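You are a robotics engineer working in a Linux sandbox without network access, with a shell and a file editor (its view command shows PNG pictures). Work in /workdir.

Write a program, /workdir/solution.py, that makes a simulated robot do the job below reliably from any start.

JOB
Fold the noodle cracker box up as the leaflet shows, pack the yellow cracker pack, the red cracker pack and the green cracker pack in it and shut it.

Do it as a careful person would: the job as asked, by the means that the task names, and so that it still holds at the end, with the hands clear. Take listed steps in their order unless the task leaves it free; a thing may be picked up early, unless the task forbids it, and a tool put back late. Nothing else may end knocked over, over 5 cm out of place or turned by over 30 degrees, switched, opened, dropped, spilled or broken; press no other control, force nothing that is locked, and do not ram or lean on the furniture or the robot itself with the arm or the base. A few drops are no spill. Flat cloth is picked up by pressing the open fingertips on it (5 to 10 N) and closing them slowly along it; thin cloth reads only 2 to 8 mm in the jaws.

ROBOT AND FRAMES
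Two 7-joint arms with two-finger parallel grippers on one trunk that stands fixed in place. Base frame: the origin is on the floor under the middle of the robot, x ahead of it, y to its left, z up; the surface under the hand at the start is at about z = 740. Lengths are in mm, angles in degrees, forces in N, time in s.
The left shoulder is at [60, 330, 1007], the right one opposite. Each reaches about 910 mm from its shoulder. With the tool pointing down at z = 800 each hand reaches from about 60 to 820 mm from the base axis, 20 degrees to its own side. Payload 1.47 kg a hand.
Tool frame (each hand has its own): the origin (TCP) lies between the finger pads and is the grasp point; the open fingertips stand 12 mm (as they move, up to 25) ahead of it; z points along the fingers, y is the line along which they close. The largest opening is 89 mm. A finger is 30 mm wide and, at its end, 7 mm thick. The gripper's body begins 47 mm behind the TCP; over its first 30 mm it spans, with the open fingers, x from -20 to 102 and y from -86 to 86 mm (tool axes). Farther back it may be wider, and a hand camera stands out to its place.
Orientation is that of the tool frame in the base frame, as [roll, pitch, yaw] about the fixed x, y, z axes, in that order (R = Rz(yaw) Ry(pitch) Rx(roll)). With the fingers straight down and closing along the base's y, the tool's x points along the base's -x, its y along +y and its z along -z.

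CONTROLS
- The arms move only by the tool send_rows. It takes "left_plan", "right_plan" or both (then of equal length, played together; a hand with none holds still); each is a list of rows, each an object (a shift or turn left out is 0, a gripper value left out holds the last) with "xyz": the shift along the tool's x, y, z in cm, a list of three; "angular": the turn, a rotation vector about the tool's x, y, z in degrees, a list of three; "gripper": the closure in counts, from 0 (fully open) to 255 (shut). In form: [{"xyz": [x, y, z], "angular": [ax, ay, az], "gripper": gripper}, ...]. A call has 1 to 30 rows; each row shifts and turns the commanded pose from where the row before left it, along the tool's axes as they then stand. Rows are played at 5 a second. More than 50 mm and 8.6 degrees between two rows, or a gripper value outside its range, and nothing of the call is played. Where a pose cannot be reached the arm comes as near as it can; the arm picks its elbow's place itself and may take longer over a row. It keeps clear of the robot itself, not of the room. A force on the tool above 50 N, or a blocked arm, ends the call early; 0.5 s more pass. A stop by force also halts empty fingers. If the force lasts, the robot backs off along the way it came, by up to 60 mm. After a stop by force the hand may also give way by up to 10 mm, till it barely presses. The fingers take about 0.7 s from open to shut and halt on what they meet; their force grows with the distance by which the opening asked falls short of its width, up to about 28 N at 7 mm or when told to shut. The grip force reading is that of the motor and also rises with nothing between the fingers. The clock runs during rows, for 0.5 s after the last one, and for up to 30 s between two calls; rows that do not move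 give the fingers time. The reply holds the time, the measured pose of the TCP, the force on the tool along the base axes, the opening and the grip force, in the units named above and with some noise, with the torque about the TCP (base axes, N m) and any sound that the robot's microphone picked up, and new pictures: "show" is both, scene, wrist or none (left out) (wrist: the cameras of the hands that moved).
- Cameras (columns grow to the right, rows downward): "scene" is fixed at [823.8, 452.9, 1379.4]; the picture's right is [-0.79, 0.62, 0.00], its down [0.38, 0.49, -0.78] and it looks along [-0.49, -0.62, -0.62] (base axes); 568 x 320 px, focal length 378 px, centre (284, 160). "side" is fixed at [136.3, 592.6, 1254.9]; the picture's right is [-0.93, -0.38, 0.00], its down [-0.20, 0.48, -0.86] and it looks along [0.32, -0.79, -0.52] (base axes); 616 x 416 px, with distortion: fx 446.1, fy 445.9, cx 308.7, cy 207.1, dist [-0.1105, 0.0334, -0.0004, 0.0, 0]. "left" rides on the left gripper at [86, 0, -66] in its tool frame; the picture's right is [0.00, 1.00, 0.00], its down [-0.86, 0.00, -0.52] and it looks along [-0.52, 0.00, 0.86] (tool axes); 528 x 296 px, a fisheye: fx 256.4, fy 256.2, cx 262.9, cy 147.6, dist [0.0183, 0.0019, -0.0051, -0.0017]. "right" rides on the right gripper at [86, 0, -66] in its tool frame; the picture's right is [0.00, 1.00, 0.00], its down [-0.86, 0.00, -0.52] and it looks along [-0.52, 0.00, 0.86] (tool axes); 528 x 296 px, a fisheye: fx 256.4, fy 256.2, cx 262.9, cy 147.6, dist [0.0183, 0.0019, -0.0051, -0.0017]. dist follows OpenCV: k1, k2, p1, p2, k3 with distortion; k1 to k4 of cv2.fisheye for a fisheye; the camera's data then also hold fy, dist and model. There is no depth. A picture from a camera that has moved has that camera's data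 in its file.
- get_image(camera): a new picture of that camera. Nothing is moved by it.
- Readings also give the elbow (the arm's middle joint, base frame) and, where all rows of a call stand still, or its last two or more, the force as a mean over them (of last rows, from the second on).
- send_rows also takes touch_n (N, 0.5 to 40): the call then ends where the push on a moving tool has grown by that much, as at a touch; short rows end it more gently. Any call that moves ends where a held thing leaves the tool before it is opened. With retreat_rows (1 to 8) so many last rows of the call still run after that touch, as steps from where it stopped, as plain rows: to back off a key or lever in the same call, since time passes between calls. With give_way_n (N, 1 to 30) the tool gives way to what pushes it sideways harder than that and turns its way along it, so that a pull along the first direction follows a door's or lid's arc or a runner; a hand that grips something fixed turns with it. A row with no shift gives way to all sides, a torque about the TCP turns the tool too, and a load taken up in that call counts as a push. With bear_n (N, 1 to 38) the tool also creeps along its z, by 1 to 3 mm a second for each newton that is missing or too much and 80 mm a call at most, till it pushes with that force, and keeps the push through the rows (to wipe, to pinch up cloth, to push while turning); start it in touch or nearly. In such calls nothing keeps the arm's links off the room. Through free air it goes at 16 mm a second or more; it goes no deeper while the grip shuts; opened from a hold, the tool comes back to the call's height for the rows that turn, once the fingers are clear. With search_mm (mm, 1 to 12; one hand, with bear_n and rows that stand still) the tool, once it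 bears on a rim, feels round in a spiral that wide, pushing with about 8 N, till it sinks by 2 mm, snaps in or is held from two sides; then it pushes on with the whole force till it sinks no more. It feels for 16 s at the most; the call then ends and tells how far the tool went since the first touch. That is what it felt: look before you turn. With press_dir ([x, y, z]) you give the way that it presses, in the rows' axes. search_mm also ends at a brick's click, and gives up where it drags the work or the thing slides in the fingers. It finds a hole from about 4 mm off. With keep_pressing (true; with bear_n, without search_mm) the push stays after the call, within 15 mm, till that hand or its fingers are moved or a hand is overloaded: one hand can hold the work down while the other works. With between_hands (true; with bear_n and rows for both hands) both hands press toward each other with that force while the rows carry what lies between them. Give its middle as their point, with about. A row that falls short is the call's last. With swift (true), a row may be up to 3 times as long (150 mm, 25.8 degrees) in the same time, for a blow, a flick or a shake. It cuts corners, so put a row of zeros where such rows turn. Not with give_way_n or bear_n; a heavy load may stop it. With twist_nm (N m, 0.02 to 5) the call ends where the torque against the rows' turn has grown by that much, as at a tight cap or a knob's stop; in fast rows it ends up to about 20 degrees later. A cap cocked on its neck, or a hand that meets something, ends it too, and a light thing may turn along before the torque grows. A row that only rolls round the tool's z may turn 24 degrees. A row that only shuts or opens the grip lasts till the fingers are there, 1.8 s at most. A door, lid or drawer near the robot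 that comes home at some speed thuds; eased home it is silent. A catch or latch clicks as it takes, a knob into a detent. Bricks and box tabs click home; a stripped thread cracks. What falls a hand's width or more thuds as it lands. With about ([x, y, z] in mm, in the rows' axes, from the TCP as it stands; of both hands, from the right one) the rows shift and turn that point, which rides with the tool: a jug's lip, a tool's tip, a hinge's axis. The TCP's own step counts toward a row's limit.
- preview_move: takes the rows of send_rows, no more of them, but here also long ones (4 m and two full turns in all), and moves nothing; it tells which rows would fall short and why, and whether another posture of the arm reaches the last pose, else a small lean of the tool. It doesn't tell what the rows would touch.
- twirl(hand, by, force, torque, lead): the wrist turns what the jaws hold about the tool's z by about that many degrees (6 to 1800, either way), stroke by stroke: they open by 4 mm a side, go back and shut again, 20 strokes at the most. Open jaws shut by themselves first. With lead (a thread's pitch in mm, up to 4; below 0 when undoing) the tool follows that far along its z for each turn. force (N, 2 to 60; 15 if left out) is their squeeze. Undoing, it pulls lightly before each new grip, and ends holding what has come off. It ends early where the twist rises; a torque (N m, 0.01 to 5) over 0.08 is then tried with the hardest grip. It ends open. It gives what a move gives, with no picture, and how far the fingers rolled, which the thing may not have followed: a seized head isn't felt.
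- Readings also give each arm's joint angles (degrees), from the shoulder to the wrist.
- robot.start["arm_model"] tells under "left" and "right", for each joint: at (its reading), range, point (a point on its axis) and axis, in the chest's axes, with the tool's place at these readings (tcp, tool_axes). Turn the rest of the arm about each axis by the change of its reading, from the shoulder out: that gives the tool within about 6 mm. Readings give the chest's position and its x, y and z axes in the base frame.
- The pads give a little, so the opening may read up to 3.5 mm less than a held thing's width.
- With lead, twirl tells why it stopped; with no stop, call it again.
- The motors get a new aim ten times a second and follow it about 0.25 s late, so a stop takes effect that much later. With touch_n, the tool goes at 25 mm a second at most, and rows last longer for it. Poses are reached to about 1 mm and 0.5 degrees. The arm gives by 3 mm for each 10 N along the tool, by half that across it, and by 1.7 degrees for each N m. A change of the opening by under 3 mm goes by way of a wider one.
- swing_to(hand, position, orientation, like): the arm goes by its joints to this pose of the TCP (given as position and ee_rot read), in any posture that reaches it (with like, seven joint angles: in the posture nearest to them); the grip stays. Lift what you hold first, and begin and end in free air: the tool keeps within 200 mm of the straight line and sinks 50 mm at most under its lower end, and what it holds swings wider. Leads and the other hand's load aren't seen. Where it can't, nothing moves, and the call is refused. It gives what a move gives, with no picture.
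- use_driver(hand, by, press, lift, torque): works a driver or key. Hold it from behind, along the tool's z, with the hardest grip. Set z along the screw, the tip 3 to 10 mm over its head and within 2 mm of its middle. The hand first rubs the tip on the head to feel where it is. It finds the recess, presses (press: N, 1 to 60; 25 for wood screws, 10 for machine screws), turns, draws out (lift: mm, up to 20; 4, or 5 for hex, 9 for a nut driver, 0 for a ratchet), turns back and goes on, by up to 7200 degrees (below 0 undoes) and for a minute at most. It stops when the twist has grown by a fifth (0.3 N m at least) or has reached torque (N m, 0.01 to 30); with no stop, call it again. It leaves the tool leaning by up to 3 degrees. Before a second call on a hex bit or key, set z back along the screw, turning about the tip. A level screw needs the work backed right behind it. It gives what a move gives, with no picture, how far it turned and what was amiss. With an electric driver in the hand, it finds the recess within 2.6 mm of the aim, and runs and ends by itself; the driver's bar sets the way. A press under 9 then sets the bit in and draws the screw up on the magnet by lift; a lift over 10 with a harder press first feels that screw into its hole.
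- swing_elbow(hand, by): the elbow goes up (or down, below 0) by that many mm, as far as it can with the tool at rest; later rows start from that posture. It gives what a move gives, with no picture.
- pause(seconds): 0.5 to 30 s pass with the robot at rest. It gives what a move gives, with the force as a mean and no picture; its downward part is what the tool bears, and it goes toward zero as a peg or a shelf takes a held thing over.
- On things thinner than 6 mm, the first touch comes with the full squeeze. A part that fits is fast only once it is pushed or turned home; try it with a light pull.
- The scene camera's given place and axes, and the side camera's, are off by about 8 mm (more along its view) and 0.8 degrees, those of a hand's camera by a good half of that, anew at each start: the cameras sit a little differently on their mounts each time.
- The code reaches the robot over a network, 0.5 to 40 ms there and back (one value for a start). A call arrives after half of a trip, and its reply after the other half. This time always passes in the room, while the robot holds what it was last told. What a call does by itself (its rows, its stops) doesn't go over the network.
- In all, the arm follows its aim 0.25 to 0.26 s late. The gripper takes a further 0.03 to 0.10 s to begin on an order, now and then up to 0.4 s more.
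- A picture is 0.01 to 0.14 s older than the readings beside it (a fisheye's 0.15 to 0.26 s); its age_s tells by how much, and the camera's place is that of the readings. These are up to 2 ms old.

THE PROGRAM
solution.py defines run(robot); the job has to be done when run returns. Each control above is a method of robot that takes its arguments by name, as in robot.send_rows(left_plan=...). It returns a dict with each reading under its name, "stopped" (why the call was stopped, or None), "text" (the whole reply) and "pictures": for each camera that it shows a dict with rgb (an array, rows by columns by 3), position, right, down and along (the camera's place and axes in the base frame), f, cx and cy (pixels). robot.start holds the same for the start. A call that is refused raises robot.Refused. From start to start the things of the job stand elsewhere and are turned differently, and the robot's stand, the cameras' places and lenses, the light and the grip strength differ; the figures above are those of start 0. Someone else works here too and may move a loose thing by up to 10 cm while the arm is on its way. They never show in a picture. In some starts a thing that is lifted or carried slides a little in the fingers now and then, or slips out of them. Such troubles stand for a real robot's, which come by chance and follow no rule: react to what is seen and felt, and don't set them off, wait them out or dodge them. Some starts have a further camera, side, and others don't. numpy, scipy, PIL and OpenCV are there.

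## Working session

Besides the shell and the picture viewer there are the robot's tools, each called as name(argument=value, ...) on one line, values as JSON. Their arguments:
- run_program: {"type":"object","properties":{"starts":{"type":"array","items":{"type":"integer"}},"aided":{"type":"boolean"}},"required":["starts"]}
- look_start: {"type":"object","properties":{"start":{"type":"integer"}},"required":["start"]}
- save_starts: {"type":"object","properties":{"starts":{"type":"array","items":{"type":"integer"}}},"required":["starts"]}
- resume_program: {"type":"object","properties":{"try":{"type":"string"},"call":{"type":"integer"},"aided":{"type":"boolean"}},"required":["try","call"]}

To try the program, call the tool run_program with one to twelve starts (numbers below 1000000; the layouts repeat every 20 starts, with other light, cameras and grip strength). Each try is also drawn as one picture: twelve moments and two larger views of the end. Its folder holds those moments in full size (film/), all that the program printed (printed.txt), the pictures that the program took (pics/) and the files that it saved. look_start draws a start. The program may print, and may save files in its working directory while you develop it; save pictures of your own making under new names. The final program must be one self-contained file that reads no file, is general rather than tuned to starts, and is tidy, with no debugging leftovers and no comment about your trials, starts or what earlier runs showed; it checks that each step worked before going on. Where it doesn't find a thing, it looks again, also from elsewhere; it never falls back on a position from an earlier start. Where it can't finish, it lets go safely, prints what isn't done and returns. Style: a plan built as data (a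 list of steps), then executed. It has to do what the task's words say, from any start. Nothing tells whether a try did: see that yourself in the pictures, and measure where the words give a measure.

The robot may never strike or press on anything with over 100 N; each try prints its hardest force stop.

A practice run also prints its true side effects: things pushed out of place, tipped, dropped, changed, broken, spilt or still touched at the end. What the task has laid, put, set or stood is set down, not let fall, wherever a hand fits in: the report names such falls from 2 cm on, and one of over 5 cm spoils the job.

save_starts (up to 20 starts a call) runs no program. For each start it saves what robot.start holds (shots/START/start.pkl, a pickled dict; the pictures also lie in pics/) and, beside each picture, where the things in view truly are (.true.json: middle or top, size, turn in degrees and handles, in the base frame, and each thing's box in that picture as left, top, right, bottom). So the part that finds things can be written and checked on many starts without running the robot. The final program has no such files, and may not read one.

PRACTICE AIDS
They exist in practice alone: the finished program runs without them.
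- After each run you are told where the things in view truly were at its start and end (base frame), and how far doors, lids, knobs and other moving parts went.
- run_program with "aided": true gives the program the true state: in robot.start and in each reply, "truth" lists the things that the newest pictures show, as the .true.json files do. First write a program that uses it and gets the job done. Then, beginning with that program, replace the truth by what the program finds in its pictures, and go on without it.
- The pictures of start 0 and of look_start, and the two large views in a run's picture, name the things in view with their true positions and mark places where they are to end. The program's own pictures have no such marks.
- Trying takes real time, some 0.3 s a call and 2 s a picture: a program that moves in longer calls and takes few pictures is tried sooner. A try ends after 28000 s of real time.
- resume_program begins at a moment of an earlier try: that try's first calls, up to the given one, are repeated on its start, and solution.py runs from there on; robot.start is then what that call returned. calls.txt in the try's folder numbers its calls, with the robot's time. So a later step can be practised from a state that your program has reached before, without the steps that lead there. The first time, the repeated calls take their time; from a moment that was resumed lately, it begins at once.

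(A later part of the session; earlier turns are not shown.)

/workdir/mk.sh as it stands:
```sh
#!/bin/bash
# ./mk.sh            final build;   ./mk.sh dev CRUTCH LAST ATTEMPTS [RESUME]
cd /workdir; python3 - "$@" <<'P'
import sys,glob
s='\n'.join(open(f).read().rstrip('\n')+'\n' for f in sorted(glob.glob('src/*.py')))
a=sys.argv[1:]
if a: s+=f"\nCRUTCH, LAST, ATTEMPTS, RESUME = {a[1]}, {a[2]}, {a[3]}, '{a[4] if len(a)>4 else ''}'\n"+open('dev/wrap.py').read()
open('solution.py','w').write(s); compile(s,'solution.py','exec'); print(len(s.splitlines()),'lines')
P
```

```bash
cd /workdir; ./mk.sh; for s in 1 4 10 11 14 17 2 5 8 9; do echo "== $s"; grep -E "DROPS|DROPPED|LEANING|^!!|STOP.*force" runs/082_start$s/log.txt | grep -v INJECTED | cut -c1-170; done
```

```text
1891 lines
== 1
DROPS [126. 128. 121.]
DROPPED yellow 126.0 [ 28.9 128.2  29. ] 0 tilt 29
  V59 LEANING yellow at[ 28.  123.2  31.2] err[-4.9  0.5  2.2]0.7 tilt29 pitch 30
!! Could not pack the yellow pack: stopped in row 14 (left hand): the held thing left the tool; the commanded pose is now the measured one.
  V62 LEANING yellow none true tilt 0
DROPPED red 128.0 [ 29.8 129.2  29. ] -1 tilt 28
  V77 LEANING red at[ 29.1 124.8  29.3] err[ 3.8 -0.4  0.3]0.2 tilt28 pitch 28
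DROPPED green 121.0 [133.8 121.    0. ] 0 tilt 0
  V89 LEANING green none true tilt 0
762 1033 set_down:1690    L[ 0.  -1.4 16.7] F[0.3 0.2 0. ] w52 box[ 0.8 -0.2]-1 WT=82 NBE=88 FBE=87 BW=34 LID?19 NW?50 FWG?53 FL=99 STOP row 4 (left hand): the force on t
!! The box is packed and shut.
== 4
DROPS [131.  36. 101.]
!! Could not fold the inner wall over the ears and lock its tabs: the inner wall does not close on the ears.
279  382 withdraw:1196    L[37.4 76.8 27.7] F[1.5 0.2 1.6] w47 box[-2.5  2.4]1/2 NS=92 FS=92 NFE=89 FFE=90 FW=76 WT=4 IW=119 NBE=-32 FBE=-38 BW=2 STOP row 2 (right hand):
DROPPED yellow 131.0 [-55.7 131.   28. ] -1 tilt 28
  V61 LEANING yellow at[-56.  127.6  29.3] err[-3.9  0.1  1.3]1.3 tilt28 pitch 28
647  895 set_down:1690    L[-40.1  -2.3  15.3] F[-0.5  0.3 -0.2] w52 box[-0.8 -0.7]0 WT=83 NBE=87 FBE=87 BW=34 LID?21 NW?50 FWG?51 FL=100 STOP row 4 (left hand): the forc
DROPPED red 36.0 [35.3 32.8 30. ] 0 tilt 26
  V70 LEANING red at[35.6 37.3 30.4] err[-5.3  0.4  0.4]0.2 tilt26 pitch 26
DROPPED green 101.0 [ 72.4 114.4  34. ] 0 tilt 34
  V82 LEANING green at[ 72.8 108.9  36.7] err[5.5 0.2 2.7]-0.1 tilt34 pitch 36
761 1045 set_down:1690    L[ 0.8 -3.4 20.2] F[-0.4  1.1  0.9] w52 box[-0.5 -0.8]-1 WT=83 NBE=87 FBE=87 BW=34 LID?20 NW?50 FWG?51 FL=100 STOP row 3 (left hand): the force 
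!! The box is packed and shut.
== 10
DROPS [ 96. 138.  80.]
!! Could not raise the back wall and the lid: the lid does not stay up.
DROPPED yellow 96.0 [-64.6 116.2  33. ] 0 tilt 34
  V62 LEANING yellow at[-65.  110.   34.9] err[ 6.1 -0.4  1.9]-0.3 tilt34 pitch 34
DROPPED red 138.0 [-26.1 146.2  25. ] 1 tilt 25
  V71 LEANING red at[-26.6 142.   25.4] err[ 4.4 -0.6  0.4]0.6 tilt25 pitch 24
DROPPED green 80.0 [ 55.3 111.1  35. ] 0 tilt 36
  V83 LEANING green at[ 55.6 105.3  38.5] err[5.6 0.3 3.5]-0.2 tilt36 pitch 38
787 1081 set_down:1690    L[ 1.6 -6.  18. ] F[-0.  -0.2  0.1] w52 box[ 0.6 -0.1]0 WT=79 NBE=87 FBE=89 BW=36 LID?18 NW?50 FWG?53 FL=98 STOP row 4 (left hand): the force on
!! The box is packed and shut.
== 11
DROPS [ 65. 136.  46.]
!! Could not pack the yellow pack: stopped in row 9 (left hand): the held thing left the tool; the commanded pose is now the measured one.
  V57 LEANING yellow none true tilt 0
DROPPED red 136.0 [ 26.7 138.7  27. ] 0 tilt 26
  V69 LEANING red at[ 26.9 133.8  27.4] err[-4.5 -0.5  0.4]-0.2 tilt26 pitch 26
DROPPED green 46.0 [41.6 42.7 41. ] 0 tilt 17
  V81 LEANING green none true tilt 17
740 1026 straddle_pa:1627 L[58.1 10.1 55.4] F[0.2 0.5 1.9] w63 box[1.3 0.9]0 WT=82 NBE=88 FBE=89 BW=37 LID?22 NW?50 FWG?54 FL=99 STOP row 1 (left hand): the force on the 
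778 1075 straddle_pa:1627 L[62.5  5.6 57.1] F[0.4 0.1 1.5] w63 box[ 0.8 -0.2]0 WT=81 NBE=88 FBE=89 BW=37 LID?22 NW?50 FWG?54 FL=99 STOP row 1 (left hand): the force on th
814 1120 straddle_pa:1627 L[73.7 -5.4 54.9] F[0.4 0.5 1.1] w62 box[0.7 0.8]-0 WT=81 NBE=88 FBE=89 BW=37 LID=22 NW?50 FWG=54 FL=99 STOP row 1 (left hand): the force on the
!! Could not pack the green pack: the fingers do not get round the green pack.
  V108 LEANING green none true tilt 14
858 1176 straddle_pa:1627 L[73.4 -6.2 55. ] F[0.6 1.7 2.7] w62 box[0.9 0.4]-0 WT=81 NBE=88 FBE=89 BW=37 LID=22 NW?50 FWG=54 FL=99 STOP row 1 (left hand): the force on the
893 1225 straddle_pa:1627 L[72.5 -7.  54.8] F[-0.3 -0.6 -0.2] w62 box[0.4 0.1]-0 WT=81 NBE=88 FBE=89 BW=37 LID=22 NW?50 FWG=54 FL=99 STOP row 1 (left hand): the force on 
928 1271 straddle_pa:1627 L[72.6 -5.8 45.6] F[ 0.5 -1.   0.6] w62 box[-1.2  0.2]-0 WT=81 NBE=88 FBE=89 BW=36 LID=21 NW?50 FWG=54 FL=99 STOP row 1 (left hand): the force o
964 1317 straddle_pa:1627 L[66.  -7.8 48.9] F[-1.3  0.5  2.5] w62 box[ 0.6 -0.3]-0 WT=81 NBE=88 FBE=89 BW=36 LID?21 NW?50 FWG=54 FL=99 STOP row 1 (left hand): the force o
!! Could not pack the green pack: the fingers do not get round the green pack.
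  V139 LEANING green none true tilt 0
1008 1375 straddle_pa:1627 L[66.1 -5.1 48.8] F[-1.2  0.4  2.4] w62 box[0.6 0.5]-0 WT=81 NBE=88 FBE=89 BW=36 LID?21 NW?50 FWG=54 FL=99 STOP row 1 (left hand): the force on
1044 1421 straddle_pa:1627 L[62.6 -2.6 41.5] F[-0.3  0.4  1. ] w62 box[3.8 0.3]-0 WT=81 NBE=88 FBE=89 BW=36 LID?21 NW?50 FWG?54 FL=99 STOP row 2 (left hand): the force on
1078 1467 straddle_pa:1627 L[67.9 -6.7 48.9] F[-0.   2.1  3.5] w62 box[0.6 0.2]0 WT=81 NBE=88 FBE=89 BW=36 LID?21 NW?50 FWG=54 FL=99 STOP row 1 (left hand): the force on 
1113 1513 straddle_pa:1627 L[68.4 -3.9 49.2] F[-0.4  0.1  2.1] w62 box[1.  0.9]0 WT=81 NBE=88 FBE=89 BW=36 LID?21 NW?50 FWG=54 FL=99 STOP row 1 (left hand): the force on 
!! Could not pack the green pack: the fingers do not get round the green pack.
!! Not done: pack the green pack; draw the packs together.
== 14
DROPS [ 38.  65. 104.]
DROPPED yellow 38.0 [-37.7  35.7  30. ] 0 tilt 27
  V60 LEANING yellow at[-37.6  40.6  32.3] err[4.7 0.  2.3]-0.4 tilt27 pitch 28
612  849 set_down:1690    L[-39.1  -2.8  17.2] F[-0.5  0.1  0.7] w52 box[0.8 0.6]-0 WT=82 NBE=88 FBE=87 BW=34 LID?19 NW?50 FWG?52 FL=99 STOP row 4 (left hand): the force 
DROPPED red 65.0 [33.1 59.  38. ] 0 tilt 37
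  V69 LEANING red at[33.7 66.1 41.5] err[ 7.  -0.2  3.5]-0.9 tilt37 pitch 38
660  911 set_down:1690    L[39.6 -0.5 14.2] F[0.4 0.2 0.4] w52 box[0.9 0.2]-0 WT=82 NBE=88 FBE=87 BW=34 LID?19 NW?50 FWG?52 FL=99 STOP row 4 (left hand): the force on the
DROPPED green 104.0 [138.2 104.4  16. ] 9 tilt 90
  V81 LEANING green none true tilt 90
!! Could not pack the green pack: the green pack is not to be seen.
  V90 LEANING green none true tilt 90
!! Could not pack the green pack: the green pack is not to be seen.
  V99 LEANING green none true tilt 90
!! Could not pack the green pack: the green pack is not to be seen.
!! Not done: pack the green pack; draw the packs together.
== 17
DROPS [ 55. 126. 124.]
DROPPED yellow 55.0 [-13.4  49.3  34. ] 0 tilt 32
  V58 LEANING yellow at[-11.3  54.9  36.1] err[-5.9  1.6  2.1]0.2 tilt32 pitch 32
599  818 set_down:1690    L[-38.3  -2.4  17.5] F[ 0.4 -0.   0.1] w52 box[ 0.9 -0.3]0 WT=81 NBE=89 FBE=89 BW=37 LID?25 NW?51 FWG?52 FL=100 STOP row 4 (left hand): the forc
DROPPED red 126.0 [  5.  132.6  28. ] 0 tilt 28
  V67 LEANING red at[  4.9 128.1  27.4] err[-4.5  0.2 -0.6]0.2 tilt28 pitch 26
!! Could not pack the red pack: the red pack is not in the fingers.
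  V70 LEANING red none true tilt 0
693  936 set_down:1690    L[40.2 -7.5 14.6] F[ 0.3 -0.3  0. ] w52 box[ 0.2 -0.4]-0 WT=81 NBE=89 FBE=89 BW=37 LID?25 NW?51 FWG?52 FL=100 STOP row 3 (left hand): the force 
DROPPED green 124.0 [127.5 118.3   0. ] 20 tilt 0
  V87 LEANING green none true tilt 0
!! Could not pack the green pack: the green pack lay too close to the box.
  V97 LEANING green none true tilt 0
808 1070 set_down:1690    L[ 0.8 -6.  15.3] F[ 0.3 -0.   0. ] w52 box[-1.  -0.7]-0 WT=79 NBE=89 FBE=89 BW=36 LID?25 NW?51 FWG?52 FL=100 STOP row 4 (left hand): the force 
!! The box is packed and shut.
== 2
DROPS [ 54. 127.  68.]
DROPPED yellow 54.0 [-40.6  47.6  34. ] 0 tilt 31
  V58 LEANING yellow at[-39.6  53.2  36.1] err[ 6.  -1.4  2.1]-1.0 tilt31 pitch 32
DROPPED red 127.0 [ 21.6 132.2  28. ] 0 tilt 27
  V67 LEANING red at[ 22.5 128.2  29.3] err[4.6 0.8 1.3]0.2 tilt27 pitch 28
DROPPED green 68.0 [40. 65. 47.] 0 tilt 23
  V79 LEANING green none true tilt 23
!! Could not pack the green pack: the green pack is not to be seen.
  V88 LEANING green none true tilt 23
!! Could not pack the green pack: the green pack is not to be seen.
  V97 LEANING green none true tilt 23
!! Could not pack the green pack: the green pack is not to be seen.
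!! Not done: pack the green pack; draw the packs together.
== 5
DROPS [106. 132.  69.]
DROPPED yellow 106.0 [-31.1 112.2  35. ] 0 tilt 36
  V57 LEANING yellow at[-32.8 105.8  36.7] err[ 6.6 -1.   1.7]-0.1 tilt36 pitch 36
DROPPED red 132.0 [ 37.9 134.9  27. ] 0 tilt 27
  V66 LEANING red at[ 37.3 130.7  27.4] err[ 4.8 -0.5  0.4]-0.3 tilt27 pitch 26
DROPPED green 69.0 [170.2  67.5   0. ] -1 tilt 180
  V78 LEANING green none true tilt 180
734 1012 set_down:1690    L[ 0.5 -2.7 15.3] F[ 0.1 -0.  -0.4] w52 box[ 0.7 -0. ]-1 WT=82 NBE=88 FBE=88 BW=34 LID?20 NW?50 FWG?51 FL=100 STOP row 4 (left hand): the force 
!! The box is packed and shut.
== 8
DROPS [ 99.  43. 111.]
DROPPED yellow 99.0 [-60.9 108.2  36. ] 0 tilt 38
  V57 LEANING yellow at[-60.8 102.1  40.2] err[6.6 0.3 4.2]1.5 tilt38 pitch 40
DROPPED red 43.0 [16.3 38.6 31. ] 0 tilt 28
  V66 LEANING red at[16.8 43.  32.3] err[-4.5  0.6  1.3]0.1 tilt28 pitch 28
DROPPED green 111.0 [ 34.4 118.2  32. ] 0 tilt 33
  V78 LEANING green at[ 33.8 112.3  34.9] err[-6.3 -0.1  2.9]-0.4 tilt33 pitch 34
697  963 set_down:1690    L[ 0.4 -3.7 15.7] F[-0.6  0.3  0.9] w52 box[-0.4  0. ]0 WT=82 NBE=89 FBE=89 BW=36 LID?22 NW?50 FWG?53 FL=101 STOP row 4 (left hand): the force o
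!! The box is packed and shut.
== 9
DROPS [ 40. 111. 126.]
DROPPED yellow 40.0 [-44.5  36.   30. ] 0 tilt 27
  V57 LEANING yellow at[-44.1  42.   32.3] err[ 5.6 -0.6  2.3]-0.1 tilt27 pitch 28
DROPPED red 111.0 [  2.2 115.8  33. ] -1 tilt 34
  V66 LEANING red at[  2.  110.5  34.9] err[5.1 0.1 1.9]0.6 tilt34 pitch 34
DROPPED green 126.0 [ 54. 133.  28.] 0 tilt 27
  V78 LEANING green at[ 53.9 128.9  29.3] err[-4.6  0.3  1.3]0.9 tilt27 pitch 28
!! The box is packed and shut.
```

```bash
cd /workdir; grep -n "" runs/082_start1/log.txt | sed -n '/DROPPED yellow/,/^[0-9]*:## 19/p' | cut -c1-210 | sed 's/WT=.*FL=[0-9]*//' | head -90
```

```text
584:DROPPED yellow 126.0 [ 28.9 128.2  29. ] 0 tilt 29
585:!! Could not pack the yellow pack: INJECTED slip.
586:576  792 withdraw:1196    L[ 28.  126.6 239.5] F[-0.6 -0.5  0.1] w44 box[ 1.2 -0.7]-1 
587:577  794 clear_hands:1224 L[  1.1 129.8 240.5] F[-0.2 -0.5  0.2] w0 R[ -20.1 -221.   239.8] F[-0.1  0.2  0.2] w0 box[ 1.2 -0.7]-1 
588:578  795 clear_hands:1224 L[  0.8 129.6 240.5] F[-0.5 -0.2 -0.3] w0 R[ -20.  -220.9  239.8] F[ 0.6 -0.1  0.3] w0 box[ 1.2 -0.7]-1 
589:579  797 find_box:1113    L[ 30.   79.9 189.4] F[-0.4 -0.4 -0.3] w60 box[ 1.2 -0.7]-1 
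590:  V57 l share 0.91 n223 2.2s err[-0.8  0.9]0.6 BW33 LID*21(19)
591:581  800 withdraw:1196    L[ 28.8  78.9 239.3] F[ 0.5 -0.1  0. ] w60 box[ 0.8 -0.9]-1 
592:582  801 clear_hands:1224 L[  1.  130.6 240.9] F[0.3 0.3 0.6] w0 R[ -19.7 -219.2  240.1] F[ 0.6  0.  -0.8] w0 box[ 0.8 -0.9]-1 
593:583  802 find_box:1113    L[ 30.7 110.5 134.9] F[-0.3 -0.1  0.7] w62 box[ 0.8 -0.9]-1 
594:  V58 l share 0.85 n207 0.2s err[-0.8  0.8]0.6 BW33 LID21(19)
595:  V59 LEANING yellow at[ 28.  123.2  31.2] err[-4.9  0.5  2.2]0.7 tilt29 pitch 30
596:586  805 pick_leanin:1682 L[ 28.2 141.9 136.5] F[-0.3 -0.6  0.3] w62 box[ 0.8 -0.8]-1 
597:587  807 pick_leanin:1682 L[ 26.4 153.   83.7] F[ 0.4 -0.  -0.2] w62 box[ 0.8 -0.8]-1 
598:588  808 pick_leanin:1682 L[ 28.5 152.4  82.7] F[ 0.7 -0.1 -0.9] w62 box[ 0.8 -0.8]-1 
599:589  810 lower:1215       L[ 28.9 130.   44.1] F[0.  0.2 0. ] w62 box[ 0.8 -0.8]-1 
600:590  811 grip_pack:1640   L[ 28.9 130.6  44.6] F[ 0.5  0.1 -0.1] w55 box[ 0.8 -0.8]-1 
601:591  812 grip_pack:1641   L[ 29.2 128.2  41.6] F[-0.2  0.3 -0.3] w55 box[ 0.8 -0.8]-1 
602:592  814 grip_pack:1642   L[ 29.2 128.1  42. ] F[-0.1  0.1  0.1] w52 box[ 0.8 -0.8]-1 
603:593  818 carry_pack:1704  L[-38.8  -3.5  77. ] F[-0.3 -0.4 -0.2] w44 box[ 0.8 -0.8]-1  STOP row 14 (left hand): the held thing left the tool; the comma
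604:!! Could not pack the yellow pack: stopped in row 14 (left hand): the held thing left the tool; the commanded pose is now the measured one.
605:594  819 withdraw:1196    L[-39.5  -3.2 239.9] F[ 0.5  0.6 -0.4] w44 box[ 0.8 -0.8]-1 
606:595  822 clear_hands:1224 L[  1.2 129.8 239.6] F[0.4 0.1 0.8] w0 R[ -20.1 -219.   239.9] F[-0.   1.   0.1] w0 box[ 0.8 -0.8]-1 
607:596  824 clear_hands:1224 L[  0.3 129.1 239.7] F[ 0.5 -0.2 -0.4] w0 R[ -20.1 -219.   239.9] F[ 0.   0.4 -0.2] w0 box[ 0.8 -0.8]-1 
608:597  825 find_box:1113    L[ 30.4  80.  189.8] F[ 0.1  0.2 -0.2] w60 box[ 0.8 -0.8]-1 
609:  V60 l share 0.98 n240 2.3s err[-0.7  0.1]0.7 BW34 LID*20(19)
610:599  828 withdraw:1196    L[ 30.1  81.1 240. ] F[-0.  -0.2  0.7] w60 box[ 0.7 -0.1]-1 
611:600  829 clear_hands:1224 L[  0.5 129.9 240.2] F[0.3 1.3 0.7] w0 R[ -19.9 -220.6  240.1] F[-0.  -0.1 -0.8] w0 box[ 0.7 -0.1]-1 
612:601  831 find_box:1113    L[ 29.3 110.3 134.2] F[ 0.5 -0.3 -0.1] w62 box[ 0.7 -0.1]-1 
613:  V61 l share 0.96 n220 0.2s err[-1.   0.5]0.6 BW33 LID20(19)
614:  V62 LEANING yellow none true tilt 0
615:604  832 find_box:1113    L[ 28.  110.1 240.1] F[-0.1 -0.5 -0.1] w62 box[ 1.  -0.5]-1 
616:605  834 find_box:1113    L[ 32.1 110.  136. ] F[-0.5 -0.4  0.7] w62 box[ 1.  -0.5]-1 
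617:  V63 l share 0.95 n217 0.2s err[-0.7 -0.2]0.6 BW34 LID20(19)
618:607  836 pack_is_the:1591 L[ 45.5 146.  136.7] F[0.8 1.3 0.7] w62 box[0.7 0.2]-1 
619:608  838 pack_is_the:1591 L[ 60.4 181.4 135.2] F[-0.  -0.1  0.3] w62 box[0.7 0.2]-1 
620:609  840 pack_is_the:1591 L[ 69.7 203.2 135.3] F[-0.7  0.3 -0.4] w62 box[0.7 0.2]-1 
621:  V64 fit yellow at[ 69.  202.5   0. ] err[ 206.3 -112.2   -3. ]-89.0 tilt0 share 0.06
622:  V64 find yellow none
623:611  841 search_pack:1163 L[ 69.  203.7 248.6] F[ 0.   0.1 -0.8] w62 box[0.7 0.2]-1 
624:612  843 search_pack:1163 L[-66.9 340.2 312.1] F[-0.5  0.2  0.3] w0 box[0.7 0.2]-1 WT?82 NBE=88 FBE=87 BW=34 LID=19 NW=50 FWG=53 FL=99
625:  V65 find yellow at[-33.2  -5.8   0. ] err[ 2.6 -1.2 -3. ]0.6 tilt0
626:614  846 find_box:1113    L[-31.8 257.5 287.3] F[-0.6  0.1  0.5] w22 box[0.7 0.2]-1 
627:615  848 find_box:1113    L[  3.9 175.2 260.3] F[-0.2  0.5 -0.1] w44 box[0.7 0.2]-1 
628:616  851 find_box:1113    L[ 30.7 109.8 135.6] F[ 0.1 -0.4  0.2] w63 box[0.7 0.2]-1 
629:  V66 l share 0.95 n227 0.2s err[-0.8  0.6]0.6 BW33 LID20(19)
630:618  854 pack_is_the:1591 L[-16.1  25.1 135.2] F[-0.3  0.9 -1.3] w63 box[ 0.8 -0.6]-1 
631:619  855 pack_is_the:1591 L[-33.6  -6.5 135.5] F[-0.5  0.   0. ] w63 box[ 0.8 -0.6]-1 
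632:  V67 fit yellow at[-36.4  -8.1   0. ] err[ 1.2  2.1 -3. ]0.3 tilt0 share 0.80
633:  V67 fit yellow at[-36.3  -9.    3. ] err[0.2 2.1 0. ]0.4 tilt0 share 0.89
634:622  857 pack_is_the:1591 L[-36.2  -9.2  58.4] F[ 0.1 -0.4 -1. ] w63 box[ 0.8 -0.6]-1 
635:  V68 fit yellow at[-34.9  -8.5   3. ] err[0.7 0.6 0. ]0.4 tilt0 share 0.98
636:  V68 fit yellow at[-34.8  -8.5   3. ] err[0.7 0.6 0. ]0.4 tilt0 share 0.98
637:624  858 straddle_pa:1625 L[-35.2  -8.2  58.5] F[-0.2 -0.1  0.4] w63 box[ 0.8 -0.6]-1 
638:625  859 straddle_pa:1625 L[-34.5  -9.   57.7] F[0.3 1.1 0.2] w63 box[ 0.8 -0.6]-1 
639:626  861 straddle_pa:1627 L[-34.4  -8.5  16.7] F[-0.  -0.1  0.7] w63 box[ 0.8 -0.6]-1 
640:627  862 grip_pack:1640   L[-34.6  -9.   16.3] F[ 0.  -0.   0.2] w56 box[ 0.8 -0.6]-1 
641:628  863 grip_pack:1641   L[-34.7  -9.    9.1] F[ 0.2 -0.2 -0.7] w56 box[ 0.8 -0.6]-1 
642:629  864 grip_pack:1642   L[-34.7  -8.7  10.3] F[ 0.1  0.1 -0.3] w52 box[ 0.8 -0.6]-1 
643:630  866 carry_pack:1704  L[-39.5  -2.1  72.4] F[ 0.2 -0.4  0.2] w52 box[ 0.8 -0.6]-1 
644:  V69 fit yellow at[-40.4  -1.5  65. ] err[ 1.1  0.8 -1. ]0.2 tilt0 share 0.84
645:632  867 carry_pack:1712  L[-41.   -2.3  73. ] F[-0.6 -0.   0.1] w52 box[ 0.8 -0.6]-1 
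646:633  870 set_down:1689    L[-40.8  -2.8  17.7] F[0.1 0.3 0.5] w52 box[ 0.8 -0.6]-1 
647:634  871 set_down:1690    L[-40.6  -2.6  10.7] F[ 0.6 -0.8 -0.8] w52 box[ 0.8 -0.6]-1 
648:635  872 set_down:1692    L[-40.6  -2.2   9.4] F[-0.1  0.2 -0.2] w57 box[ 0.8 -0.6]-1 
649:636  873 set_down:1693    L[-39.8  -2.1  70.5] F[-0.1  0.4  0.2] w57 box[ 0.8 -0.6]-1 
650:637  874 look_at_pac:1598 L[-40.2  -1.4 108.5] F[ 1.4  0.6 -1.2] w57 box[ 0.8 -0.6]-1 
651:638  875 look_at_pac:1598 L[  0.2  -2.8 126.2] F[ 0.2 -0.5 -0.1] w70 box[ 0.8 -0.6]-1 
652:  V70 fit yellow at[-41.2  -2.7   3. ] err[-0.2  0.6  0. ]1.0 tilt0 share 1.00
653:  V70 fit yellow at[-41.2  -2.7   3. ] err[-0.2  0.6  0. ]1.0 tilt0 share 1.00
654:## 19 pack the red pack call 639 t 875 frame [ 400.2 -122.5  740. ] 5.6 box[ 0.8 -0.6]-1 
```

```bash
cd /workdir; sed -n '/^## 9 /,/^## 10 /p' runs/082_start4/log.txt | cut -c1-250 | head -70
```

```text
## 9 fold the inner wall over the ears and lock its tabs call 242 t 323 frame [ 397.7 -102.3  740. ] 8.5 box[-0.8 -0.6]-1 NS=89 FS=88 NFE=87 FFE=88 FW=23 WT=1 IW=69 NBE=-32 FBE=-37
243  325 find_box:1113    L[ 20.3 150.3 124.6] F[0.2 0.7 0.1] w61 box[-0.8 -0.6]-1 NS=89 FS=88 NFE=87 FFE=88 FW=23 WT=1 IW=69 NBE=-32 FBE=-37
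  V30 l share 0.84 n153 0.8s err[0.9 0.8]0.4 FS89(88) FW*25(23) NS87(89)
245  328 lock_front_:1505 L[  4.3 130.6 113. ] F[-0.4 -0.  -0.2] w48 box[-0.9 -0.8]-0 NS=89 FS=88 NFE=87 FFE=88 FW=23 WT=1 IW=69 NBE=-32 FBE=-37
246  329 lock_front_:1505 L[ -0.3 125.4 110.6] F[0.2 0.2 0.2] w45 box[-0.9 -0.8]-0 NS=89 FS=88 NFE=87 FFE=88 FW=23 WT=1 IW=69 NBE=-32 FBE=-37
247  331 pinch_side:1260  L[-103.2   29.1   65. ] F[1.2 0.9 0.4] w45 box[-0.9 -0.8]-0 NS=89 FS=88 NFE=87 FFE=88 FW=23 WT=1 IW=69 NBE=-32 FBE=-37
248  332 pinch_side:1260  L[-102.5   29.4   65. ] F[ 0.2 -0.4 -0.2] w45 box[-0.9 -0.8]-0 NS=89 FS=88 NFE=87 FFE=88 FW=23 WT=1 IW=69 NBE=-32 FBE=-37
249  334 lower:1215       L[-100.4   29.4   13.8] F[-0.5  0.8 -0.8] w45 box[-0.9 -0.8]-0 NS=89 FS=88 NFE=87 FFE=88 FW=23 WT=1 IW=69 NBE=-32 FBE=-37
250  337 pinch_side:1262  L[-102.1   30.    12. ] F[-2.7  0.   0.7] w3 box[-0.9 -0.8]-0 NS=90 FS=88 NFE=87 FFE=88 FW=23 WT=1 IW=69 NBE=-32 FBE=-37
251  339 withdraw:1193    L[-99.6  31.   11. ] F[ 0.  -0.3  0.2] w28 box[-0.9 -0.8]-0 NS=90 FS=88 NFE=87 FFE=88 FW=23 WT=1 IW=69 NBE=-32 FBE=-37
252  340 withdraw:1196    L[-100.2   31.9   97. ] F[-0.5  0.6 -0.8] w28 box[-0.9 -0.8]-0 NS=90 FS=88 NFE=87 FFE=88 FW=23 WT=1 IW=69 NBE=-32 FBE=-37
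253  341 withdraw:1196    L[-99.4  31.9  97.7] F[0.3 0.2 0.1] w28 box[-0.9 -0.8]-0 NS=90 FS=88 NFE=87 FFE=88 FW=23 WT=1 IW=69 NBE=-32 FBE=-37
254  342 lock_front_:1505 L[  1.8 123.2 112.7] F[ 0.5 -0.2  0.6] w45 box[-0.9 -0.8]-0 NS=90 FS=88 NFE=87 FFE=88 FW=23 WT=1 IW=69 NBE=-32 FBE=-37
255  344 pinch_side:1260  L[102.   29.9  61.5] F[0.6 0.  0.8] w45 box[-0.9 -0.8]-0 NS=90 FS=88 NFE=87 FFE=88 FW=23 WT=1 IW=69 NBE=-32 FBE=-37
256  346 lower:1215       L[101.3  29.2  14.1] F[ 0.2 -0.4 -0.3] w45 box[-0.8  0.2]-0 NS=90 FS=88 NFE=87 FFE=88 FW=23 WT=1 IW=69 NBE=-32 FBE=-37
257  348 pinch_side:1262  L[100.9  29.4  13.9] F[ 0.8 -0.4  0.1] w3 box[-0.8  0.2]-0 NS=90 FS=90 NFE=87 FFE=88 FW=23 WT=1 IW=69 NBE=-32 FBE=-37
258  349 withdraw:1193    L[100.5  29.   14.3] F[-0.2  0.  -0. ] w28 box[-0.8  0.2]-0 NS=90 FS=90 NFE=87 FFE=88 FW=23 WT=1 IW=69 NBE=-32 FBE=-37
259  350 withdraw:1196    L[ 99.9  29.2 100.5] F[ 0.3 -0.7 -0.1] w28 box[-0.8  0.2]-0 NS=90 FS=90 NFE=87 FFE=88 FW=23 WT=1 IW=69 NBE=-32 FBE=-37
260  353 roll_inner_:1454 L[ 55.8  93.4 100.8] F[-1.  -0.4  1. ] w59 box[-0.8  0.2]-0 NS=90 FS=90 NFE=87 FFE=88 FW=23 WT=1 IW=69 NBE=-32 FBE=-37
261  354 roll_inner_:1454 L[ 39.8 113.6  76.4] F[ 0.  -0.6  0.4] w70 box[-0.8  0.2]-0 NS=90 FS=90 NFE=87 FFE=88 FW=23 WT=1 IW=69 NBE=-32 FBE=-37
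262  356 roll_inner_:1455 L[ 40.6 110.7  19.1] F[0.6 0.7 0. ] w70 box[-0.8  0.2]-0 NS=90 FS=90 NFE=87 FFE=88 FW=23 WT=1 IW=69 NBE=-32 FBE=-37
263  356 roll_inner_:1455 L[ 40.2 112.2  19.8] F[-0.6  0.5 -0.9] w70 box[-0.8  0.2]-0 NS=90 FS=90 NFE=87 FFE=88 FW=23 WT=1 IW=69 NBE=-32 FBE=-37
264  360 roll_inner_:1458 L[40.1 71.7 65.3] F[ 0.5  2.6 -1.8] w71 box[-0.8  0.2]-0/1 NS=90 FS=90 NFE=89 FFE=89 FW=78 WT=1 IW=69 NBE=-32 FBE=-37 BW=1
265  361 roll_inner_:1462 L[40.1 76.  55.3] F[ 0.6  0.8 -1.6] w48 box[-0.8  0.2]-0 NS=90 FS=90 NFE=89 FFE=89 FW=83 WT=1 IW=70 NBE=-32 FBE=-37
266  363 roll_inner_:1462 L[39.4 75.4 53.8] F[ 0.7  2.7 -2.1] w42 box[-0.8  0.2]-0 NS=90 FS=90 NFE=89 FFE=89 FW=83 WT=2 IW=79 NBE=-32 FBE=-37 lq[-35  38  68 145   6  -4]
267  364 roll_inner_:1462 L[39.4 78.1 49.9] F[-1.   6.6  0.3] w51 box[-0.8  0.2]-0 NS=90 FS=90 NFE=88 FFE=88 FW=70 WT=-4 IW=94 NBE=-32 FBE=-37 lq[-19  23  57 140   8   9]
268  366 roll_inner_:1462 L[39.2 74.8 45.7] F[-1.8  4.2  3.1] w50 box[-0.8  0.2]-0 NS=90 FS=90 NFE=89 FFE=89 FW=74 WT=-3 IW=100 NBE=-32 FBE=-37
269  367 roll_inner_:1462 L[39.8 74.1 40.2] F[-3.2  2.5  9.1] w49 box[-0.8  0.2]-0 NS=90 FS=90 NFE=89 FFE=89 FW=76 WT=2 IW=105 NBE=-32 FBE=-37
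270  368 roll_inner_:1462 L[39.8 75.8 34.1] F[-2.1  3.6  7.7] w49 box[-0.8  0.2]-0 NS=90 FS=90 NFE=89 FFE=89 FW=76 WT=4 IW=114 NBE=-32 FBE=-37
271  368 roll_inner_:1462 L[39.8 76.1 30.1] F[-0.5  0.5  8.3] w48 box[-0.8  0.2]-0 NS=90 FS=90 NFE=89 FFE=89 FW=76 WT=4 IW=118 NBE=-32 FBE=-37
272  369 roll_inner_:1462 L[40.  75.9 29.8] F[-3.9 -1.6 11.5] w48 box[-0.8  0.2]-0 NS=90 FS=90 NFE=89 FFE=89 FW=76 WT=4 IW=118 NBE=-32 FBE=-37
273  370 roll_inner_:1462 L[39.8 75.8 29.4] F[-2.5 -3.6 11.2] w48 box[-0.8  0.2]-0 NS=90 FS=90 NFE=89 FFE=89 FW=76 WT=4 IW=118 NBE=-32 FBE=-37
274  371 roll_inner_:1464 L[40.3 75.6 28.2] F[-2.  -4.8 13.3] w48 box[-0.8  0.2]-0 NS=90 FS=90 NFE=89 FFE=89 FW=76 WT=4 IW=118 NBE=-32 FBE=-37
275  374 roll_inner_:1466 L[40.8 74.9 24. ] F[-1.7 -5.5 12.2] w47 box[-0.8  0.2]-0 NS=90 FS=90 NFE=89 FFE=89 FW=77 WT=4 IW=119 NBE=-32 FBE=-37
276  376 roll_inner_:1466 L[40.8 75.  23. ] F[-1.2 -6.7 12.2] w47 box[-0.8  0.2]-0 NS=90 FS=90 NFE=89 FFE=89 FW=78 WT=4 IW=119 NBE=-32 FBE=-37
277  379 roll_inner_:1466 L[40.9 74.4 22.3] F[-0.2 -7.7 11.4] w47 box[-0.8  0.2]-0 NS=90 FS=90 NFE=89 FFE=89 FW=78 WT=4 IW=119 NBE=-32 FBE=-37
278  381 roll_inner_:1466 L[40.9 73.9 21.3] F[-1.1 -7.5 13.2] w47 box[-0.8  0.2]-0 NS=90 FS=90 NFE=89 FFE=89 FW=79 WT=4 IW=120 NBE=-32 FBE=-37
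!! Could not fold the inner wall over the ears and lock its tabs: the inner wall does not close on the ears.
279  382 withdraw:1196    L[37.4 76.8 27.7] F[1.5 0.2 1.6] w47 box[-2.5  2.4]1/2 NS=92 FS=92 NFE=89 FFE=90 FW=76 WT=4 IW=119 NBE=-32 FBE=-38 BW=2 STOP row 2 (right hand): the force on the tool passed its limit 
280  384 withdraw:1196    R[ 12.5 -51.2  99.9] F[ 0.3 -0.2 -0.8] w0 box[-3.3  3.6]1/1 NS=92 FS=92 NFE=89 FFE=90 FW=77 WT=4 IW=119 NBE=-32 FBE=-38 BW=1
281  385 withdraw:1196    L[36.1 77.6 98.8] F[ 0.3 -0.5 -0.1] w47 box[-3.7  7.7]1/14 NS=92 FS=92 NFE=89 FFE=89 FW=67 WT=3 IW=117 NBE=-32 FBE=-38 BW=4 LID=3
282  386 clear_hands:1224 L[  0.4 130.5 151.7] F[ 0.5 -0.4  0.8] w47 R[ -20.4 -219.5  150.7] F[-0.3 -0.1  0. ] w0 box[-39.8  64.6]1/22 NS=92 FS=92 NFE=89 FFE=89 FW=60 WT=3 IW=118 NBE?-32 FBE?-38 BW=4 LID=4
283  388 find_box:1113    L[ 29.2  78.8 191.2] F[ 0.8 -0.8 -0.3] w60 box[-16.2  -1.6]-3 NS?92 FS=92 NFE?89 FFE=88 FW=43 WT=1 IW=79 NBE?-32 FBE=-37 FL=1 HEARD thud
  V31 l share 0.88 n247 0.3s err[0.1 2.9]0.5
285  389 find_box:1113    L[ 29.6  81.  239.9] F[-0.6 -0.1  0.2] w60 box[-0.1 -2.9]-0 NS?92 FS?92 NFE?89 FFE=88 FW=43 WT=1 IW=79 NBE=-32 FBE=-37 FL=1
  V32 l share 0.92 n273 0.3s err[0.1 2.6]0.5
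287  390 clear_hands:1224 L[  0.4 130.5 150.4] F[ 0.9 -0.3 -0.3] w0 R[ -20.1 -219.4  149.8] F[-0.1 -0.6  0.5] w0 box[-0.2 -2.6]-0 NS?92 FS?92 NFE=88 FFE=88 FW=43 WT=1 IW=79 NBE=-32 FBE?-37 FL=1
288  392 hold_down:1232   L[ 20.  149.3 124.5] F[-0.5 -0.2 -0.1] w60 box[-0.2 -2.6]-0 NS?92 FS=92 NFE=88 FFE=88 FW=43 WT=1 IW=79 NBE=-32 FBE?-37 FL=1
289  394 hold_down:1234   R[ 13.7 -58.5  65.6] F[-0.4 -0.8 -0.4] w0 box[-0.2 -2.6]-0 NS=91 FS=92 NFE=88 FFE=88 FW=43 WT=1 IW=79 NBE=-32 FBE=-37 FL?1
290  396 lower:1215       R[ 15.4 -57.8  10.1] F[-0.1 -0.3  0.2] w0 box[-0.2 -2.6]-0 NS=91 FS=92 NFE=88 FFE=88 FW=43 WT=1 IW=79 NBE=-32 FBE=-37 FL?1
291  397 hold_down:1236   R[ 15.2 -57.9  10.1] F[-0.2 -0.  -0. ] w0 box[-0.2 -2.6]-0 NS=91 FS=92 NFE=88 FFE=88 FW=43 WT=1 IW=79 NBE=-32 FBE=-37 FL?1
292  398 hold_down:1236   R[ 15.2 -57.7  10.8] F[-0.3 -0.1 -0.7] w0 box[-0.2 -2.6]-0 NS=91 FS=92 NFE=88 FFE=88 FW=43 WT=1 IW=79 NBE=-32 FBE=-37 FL?1
293  400 keep_pressi:846  R[ 16.  -58.    4.9] F[-5.7  1.7 24.8] w0 box[ 0.8 -2.7]-0 NS=91 FS=92 NFE=88 FFE=88 FW=43 WT=1 IW=79 NBE=-32 FBE=-37 FL?1
294  401 find_box:1113    L[ 20.3 150.1 124.9] F[-0.  -0.4 -1. ] w60 box[ 0.8 -2.7]-0 NS=91 FS=92 NFE=88 FFE=88 FW=43 WT=1 IW=79 NBE=-32 FBE=-37 FL?1
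  V33 l share 0.87 n160 2.5s err[ 0.1 -0.5]0.6 FS89(92) FW*39(43) NS89(91)
296  406 lock_front_:1505 L[  7.  134.  114.1] F[-0.1 -0.5 -0.1] w49 box[-0.1  0.5]-1 NS=91 FS=92 NFE=88 FFE=88 FW=43 WT=1 IW=79 NBE=-32 FBE=-37 FL?1
297  408 lock_front_:1505 L[  0.4 125.7 109.7] F[-0.2  0.3  0.5] w45 box[-0.1  0.5]-1 NS=91 FS=92 NFE=88 FFE=88 FW=43 WT=1 IW=79 NBE=-32 FBE=-37 FL?1
298  410 pinch_side:1260  L[-102.3   29.1   59.8] F[0.3 0.4 1.2] w45 box[-0.1  0.5]-1 NS=91 FS=92 NFE=88 FFE=88 FW=43 WT=1 IW=79 NBE=-32 FBE=-37 FL?1
299  412 lower:1215       L[-101.2   30.8   15.4] F[-0.8 -0.3  0.4] w45 box[-0.1  0.5]-1 NS=91 FS=92 NFE=88 FFE=88 FW=43 WT=1 IW=79 NBE=-32 FBE=-37 FL?1 lj7=171.7
300  414 pinch_side:1262  L[-101.3   30.5   15.8] F[-1.1  0.   0.5] w3 box[-0.1  0.5]-1 NS=90 FS=92 NFE=87 FFE=88 FW=43 WT=1 IW=79 NBE=-32 FBE=-37 FL?1 lj7=171.4
301  416 withdraw:1193    L[-100.6   31.4   15.7] F[-0.2 -0.1 -0.1] w28 box[-0.1  0.5]-1 NS=90 FS=92 NFE=87 FFE=88 FW=43 WT=1 IW=79 NBE=-32 FBE=-37 FL?1 lj7=171.3
302  417 withdraw:1196    L[-99.8  30.6 104.9] F[ 0.5  0.9 -0.2] w28 box[-0.1  0.5]-1 NS=90 FS=92 NFE=87 FFE=88 FW=43 WT=1 IW=79 NBE=-32 FBE=-37 FL?1
303  417 withdraw:1196    L[-99.5  30.3 104.8] F[ 0.  -0.1 -0.3] w28 box[-0.1  0.5]-1 NS=90 FS=92 NFE=87 FFE=88 FW=43 WT=1 IW=79 NBE=-32 FBE=-37 FL?1
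304  419 lock_front_:1505 L[ -1.5 125.3 107.8] F[-0.6 -0.1 -0.1] w44 box[-0.1  0.5]-1 NS=90 FS=92 NFE=87 FFE=88 FW=43 WT=1 IW=79 NBE=-32 FBE=-37 FL?1
305  421 pinch_side:1260  L[99.6 30.6 60.7] F[0.1 0.2 0.4] w44 box[-0.1  0.5]-1 NS=90 FS=92 NFE=87 FFE=88 FW=43 WT=1 IW=79 NBE=-32 FBE=-37 FL?1
306  423 lower:1215       L[101.8  32.1  15. ] F[ 0.4 -0.6 -0.7] w44 box[-0.1  0.5]-1 NS=90 FS=92 NFE=87 FFE=88 FW=43 WT=1 IW=79 NBE=-32 FBE=-37 FL?1
307  425 pinch_side:1262  L[102.2  31.4  14.8] F[-2.2  0.7  0.5] w3 box[0.9 0.4]-1 NS=90 FS=90 NFE=87 FFE=88 FW=43 WT=1 IW=79 NBE=-32 FBE=-37 FL?1
308  428 withdraw:1193    L[102.5  31.   14. ] F[ 0.2 -0.3  0.1] w28 box[0.9 0.4]-1 NS=90 FS=89 NFE=87 FFE=88 FW=43 WT=1 IW=79 NBE=-32 FBE=-37 FL?1
309  429 withdraw:1196    L[101.4  31.6 102.5] F[-0.2  1.1  1. ] w28 box[0.9 0.4]-1 NS=90 FS=89 NFE=87 FFE=88 FW=43 WT=1 IW=79 NBE=-32 FBE=-37 FL?1
310  431 roll_inner_:1454 L[56.7 87.9 97.8] F[ 0.3 -0.3  0.2] w60 box[0.9 0.4]-1 NS=90 FS=89 NFE=87 FFE=88 FW=43 WT=1 IW=79 NBE=-32 FBE=-37 FL?1
```

```bash
cd /workdir; for r in runs/082_start{1,2,8,14} runs/081_start4; do echo == $r; grep "roll_inner_" $r/log.txt | sed -n '5,12p' | sed -e 's/NS=.*FFE=[0-9]* //' -e 's/NBE=[-0-9]* FBE=[-0-9]*//' | cut -c1-200; done; echo; grep -l "does not close on the ears\|jams on an ear" runs/0[6-8]*/log.txt runs/0[6-8]*/printed.txt 2>/dev/null
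```

```text
== runs/082_start1
262  359 roll_inner_:1458 L[40.9 71.3 62.4] F[-2.3  4.  -1.3] w70 box[-0.2  1.2]0/1 FW=81 IW=69  BW=1
263  360 roll_inner_:1462 L[41.2 74.3 53.7] F[ 0.4  2.6 -0.7] w47 box[-0.2  1.2]0 FW=87 IW=70 
264  361 roll_inner_:1462 L[40.5 74.  52.2] F[-0.2  2.3 -1.8] w41 box[-0.2  1.2]0 FW=88 WT=2 IW=76  lq[ -1  38  52 128  15  -4]
265  362 roll_inner_:1462 L[40.1 72.  48.5] F[ 0.8  1.7 -0.5] w36 box[-0.2  1.2]0 FW=90 WT=2 IW=88 
266  364 roll_inner_:1462 L[40.8 72.1 43.2] F[-0.9  2.7  3.3] w35 box[-0.2  1.2]0 FW=90 WT=3 IW=102 
267  366 roll_inner_:1462 L[40.6 73.2 33.8] F[-0.9  0.3  3.2] w34 box[-0.2  1.2]0 FW=88 WT=5 IW=120 
268  367 roll_inner_:1462 L[41.3 75.9 29. ] F[-0.7  5.6  7.6] w26 box[-0.2  1.2]0 FW=90 WT=6 IW=133 
269  368 roll_inner_:1462 L[41.1 77.3 24.3] F[-0.8  3.3  6.2] w23 box[-0.2  1.2]0 FW=90 WT=7 IW=140 
== runs/082_start2
260  356 roll_inner_:1458 L[40.4 70.1 63.4] F[-0.1  3.  -2.1] w70 box[0.  0.5]-0/1 FW=82 WT=1 IW=68  BW=1
261  357 roll_inner_:1462 L[40.5 74.2 52.7] F[-0.5  3.9 -1.8] w44 box[0.  0.5]-0 FW=88 WT=1 IW=70 
262  358 roll_inner_:1462 L[40.3 73.1 52.3] F[ 0.8  2.7 -1.6] w39 box[0.  0.5]-0 FW=90 WT=2 IW=74  lq[-34  37  69 145  13  -4]
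263  359 roll_inner_:1462 L[40.7 71.  48.8] F[-0.1  0.7  0.3] w41 box[0.  0.5]-0 FW=88 WT=2 IW=87  lq[-15  23  54 139  15   8]
264  360 roll_inner_:1462 L[40.6 72.1 41.7] F[-0.4  0.9  1.5] w33 box[0.  0.5]-0 FW=90 WT=4 IW=105 
265  362 roll_inner_:1462 L[40.9 73.3 34.3] F[-0.4  2.3  4.2] w30 box[0.  0.5]-0 FW=90 WT=6 IW=121 
266  363 roll_inner_:1462 L[41.3 74.3 29.1] F[0.6 0.3 1.7] w31 box[0.  0.5]-0 FW=88 WT=6 IW=129  STOP row 2 (left hand): the held thing left the tool; the comman
267  364 roll_inner_:1462 L[41.4 76.1 27.9] F[2.1 0.8 3.7] w26 box[0.  0.5]-0 FW=89 WT=6 IW=134 
== runs/082_start8
257  358 roll_inner_:1458 L[39.9 71.2 62.8] F[-1.   3.4 -0.7] w70 box[-0.4  2. ]0 FW=82 IW=66 
258  359 roll_inner_:1462 L[40.  74.5 53.6] F[-0.5  3.  -1.6] w47 box[-0.4  2. ]0 FW=87 IW=68 
259  360 roll_inner_:1462 L[40.1 74.3 52.6] F[ 1.   3.3 -0.8] w41 box[-0.4  2. ]0 FW=88 WT=2 IW=76  lq[-16  37  60 136  17  -5]
260  362 roll_inner_:1462 L[40.  72.1 49.9] F[-1.7  1.4  0.4] w42 box[-0.4  2. ]0 FW=88 WT=2 IW=86 
261  363 roll_inner_:1462 L[40.7 72.5 42.7] F[-0.8  2.6  3. ] w34 box[-0.4  2. ]0 FW=90 WT=4 IW=103 
262  365 roll_inner_:1462 L[41.  74.  36.5] F[-1.2  1.7  1.6] w34 box[-0.4  2. ]0 FW=87 WT=5 IW=117  STOP row 3 (left hand): the held thing left the tool; the comman
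263  365 roll_inner_:1462 L[41.3 73.9 34.5] F[-0.9  2.4  5.5] w31 box[-0.4  2. ]0 FW=90 WT=5 IW=120 
264  367 roll_inner_:1462 L[40.9 75.5 28. ] F[0.9 2.5 4.4] w28 box[-0.4  2. ]0 FW=90 WT=7 IW=132 
== runs/082_start14
278  381 roll_inner_:1458 L[39.4 72.1 66.1] F[-1.3  2.5 -1.3] w71 box[-0.4  0.9]0 FW=80 IW=68 
279  382 roll_inner_:1462 L[39.5 76.  56.6] F[-0.4  3.  -1.8] w47 box[-0.4  0.9]0/1 FW=83 WT=-1 IW=79  BW=1
280  382 roll_inner_:1462 L[40.4 76.8 57.2] F[ 0.9  2.4 -1.1] w47 box[-0.2  1.9]0 FW=83 WT=1 IW=78  STOP row 1 (left hand): the held thing left the tool; the comman
281  384 roll_inner_:1462 L[39.3 73.9 51. ] F[ 1.1  2.4 -1.4] w41 box[-0.2  1.9]0 FW=88 WT=1 IW=78  lq[-21  37  64 138  27  -4]
282  386 roll_inner_:1462 L[38.6 72.3 47.6] F[-0.7  2.5 -0.4] w36 box[-0.2  1.9]0 FW=90 WT=2 IW=89 
283  387 roll_inner_:1462 L[39.4 71.8 41.8] F[-1.3  3.2  2.3] w34 box[-0.2  1.9]0 FW=90 WT=4 IW=104 
284  389 roll_inner_:1462 L[39.6 73.  34.1] F[0.6 1.3 3.5] w34 box[-0.2  1.9]0 FW=89 WT=5 IW=120 
285  390 roll_inner_:1462 L[39.6 75.1 27. ] F[1.1 0.8 0.6] w29 box[-0.2  1.9]0 FW=90 WT=6 IW=133  STOP row 2 (left hand): the held thing left the tool; the comman
== runs/081_start4
266  354 roll_inner_:1424 L[40.2 72.1 64.4] F[-0.1  4.2 -0.4] w70 box[-0.8 -0.1]0/1 FW=78 IW=67  BW=1
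267  355 roll_inner_:1428 L[40.3 76.2 54.4] F[ 0.1  2.7 -0.8] w46 box[-0.8 -0.1]0/1 FW=83 WT=1 IW=73  BW=1
268  356 roll_inner_:1428 L[39.6 74.6 53.4] F[1.1 3.  0. ] w41 box[-0.8 -0.1]0 FW=84 WT=2 IW=79  lq[-34  37  68 145   8  -4]
269  358 roll_inner_:1428 L[39.3 73.4 49.5] F[-1.   2.1 -0.2] w38 box[-0.8 -0.1]0 FW=86 WT=2 IW=89  lq[-17  23  56 139  10   8]
270  360 roll_inner_:1428 L[39.8 73.7 43. ] F[1.1 2.5 0. ] w35 box[-0.7  0.9]0 FW=86 WT=4 IW=105 
271  361 roll_inner_:1428 L[39.9 74.  34.6] F[-0.2  0.8 -0.1] w31 box[-0.7  0.9]0 FW=87 WT=6 IW=121  STOP row 3 (left hand): the held thing left the tool; the comman
272  362 roll_inner_:1428 L[40.1 73.4 34.5] F[-0.6  1.9  3.4] w31 box[-0.7  0.9]0 FW=88 WT=6 IW=121 
273  363 roll_inner_:1428 L[40.2 74.5 28.5] F[-1.4  0.6  3.6] w28 box[-0.7  0.9]0 FW=90 WT=7 IW=131 

runs/082_start4/log.txt
runs/069_start218/printed.txt
```

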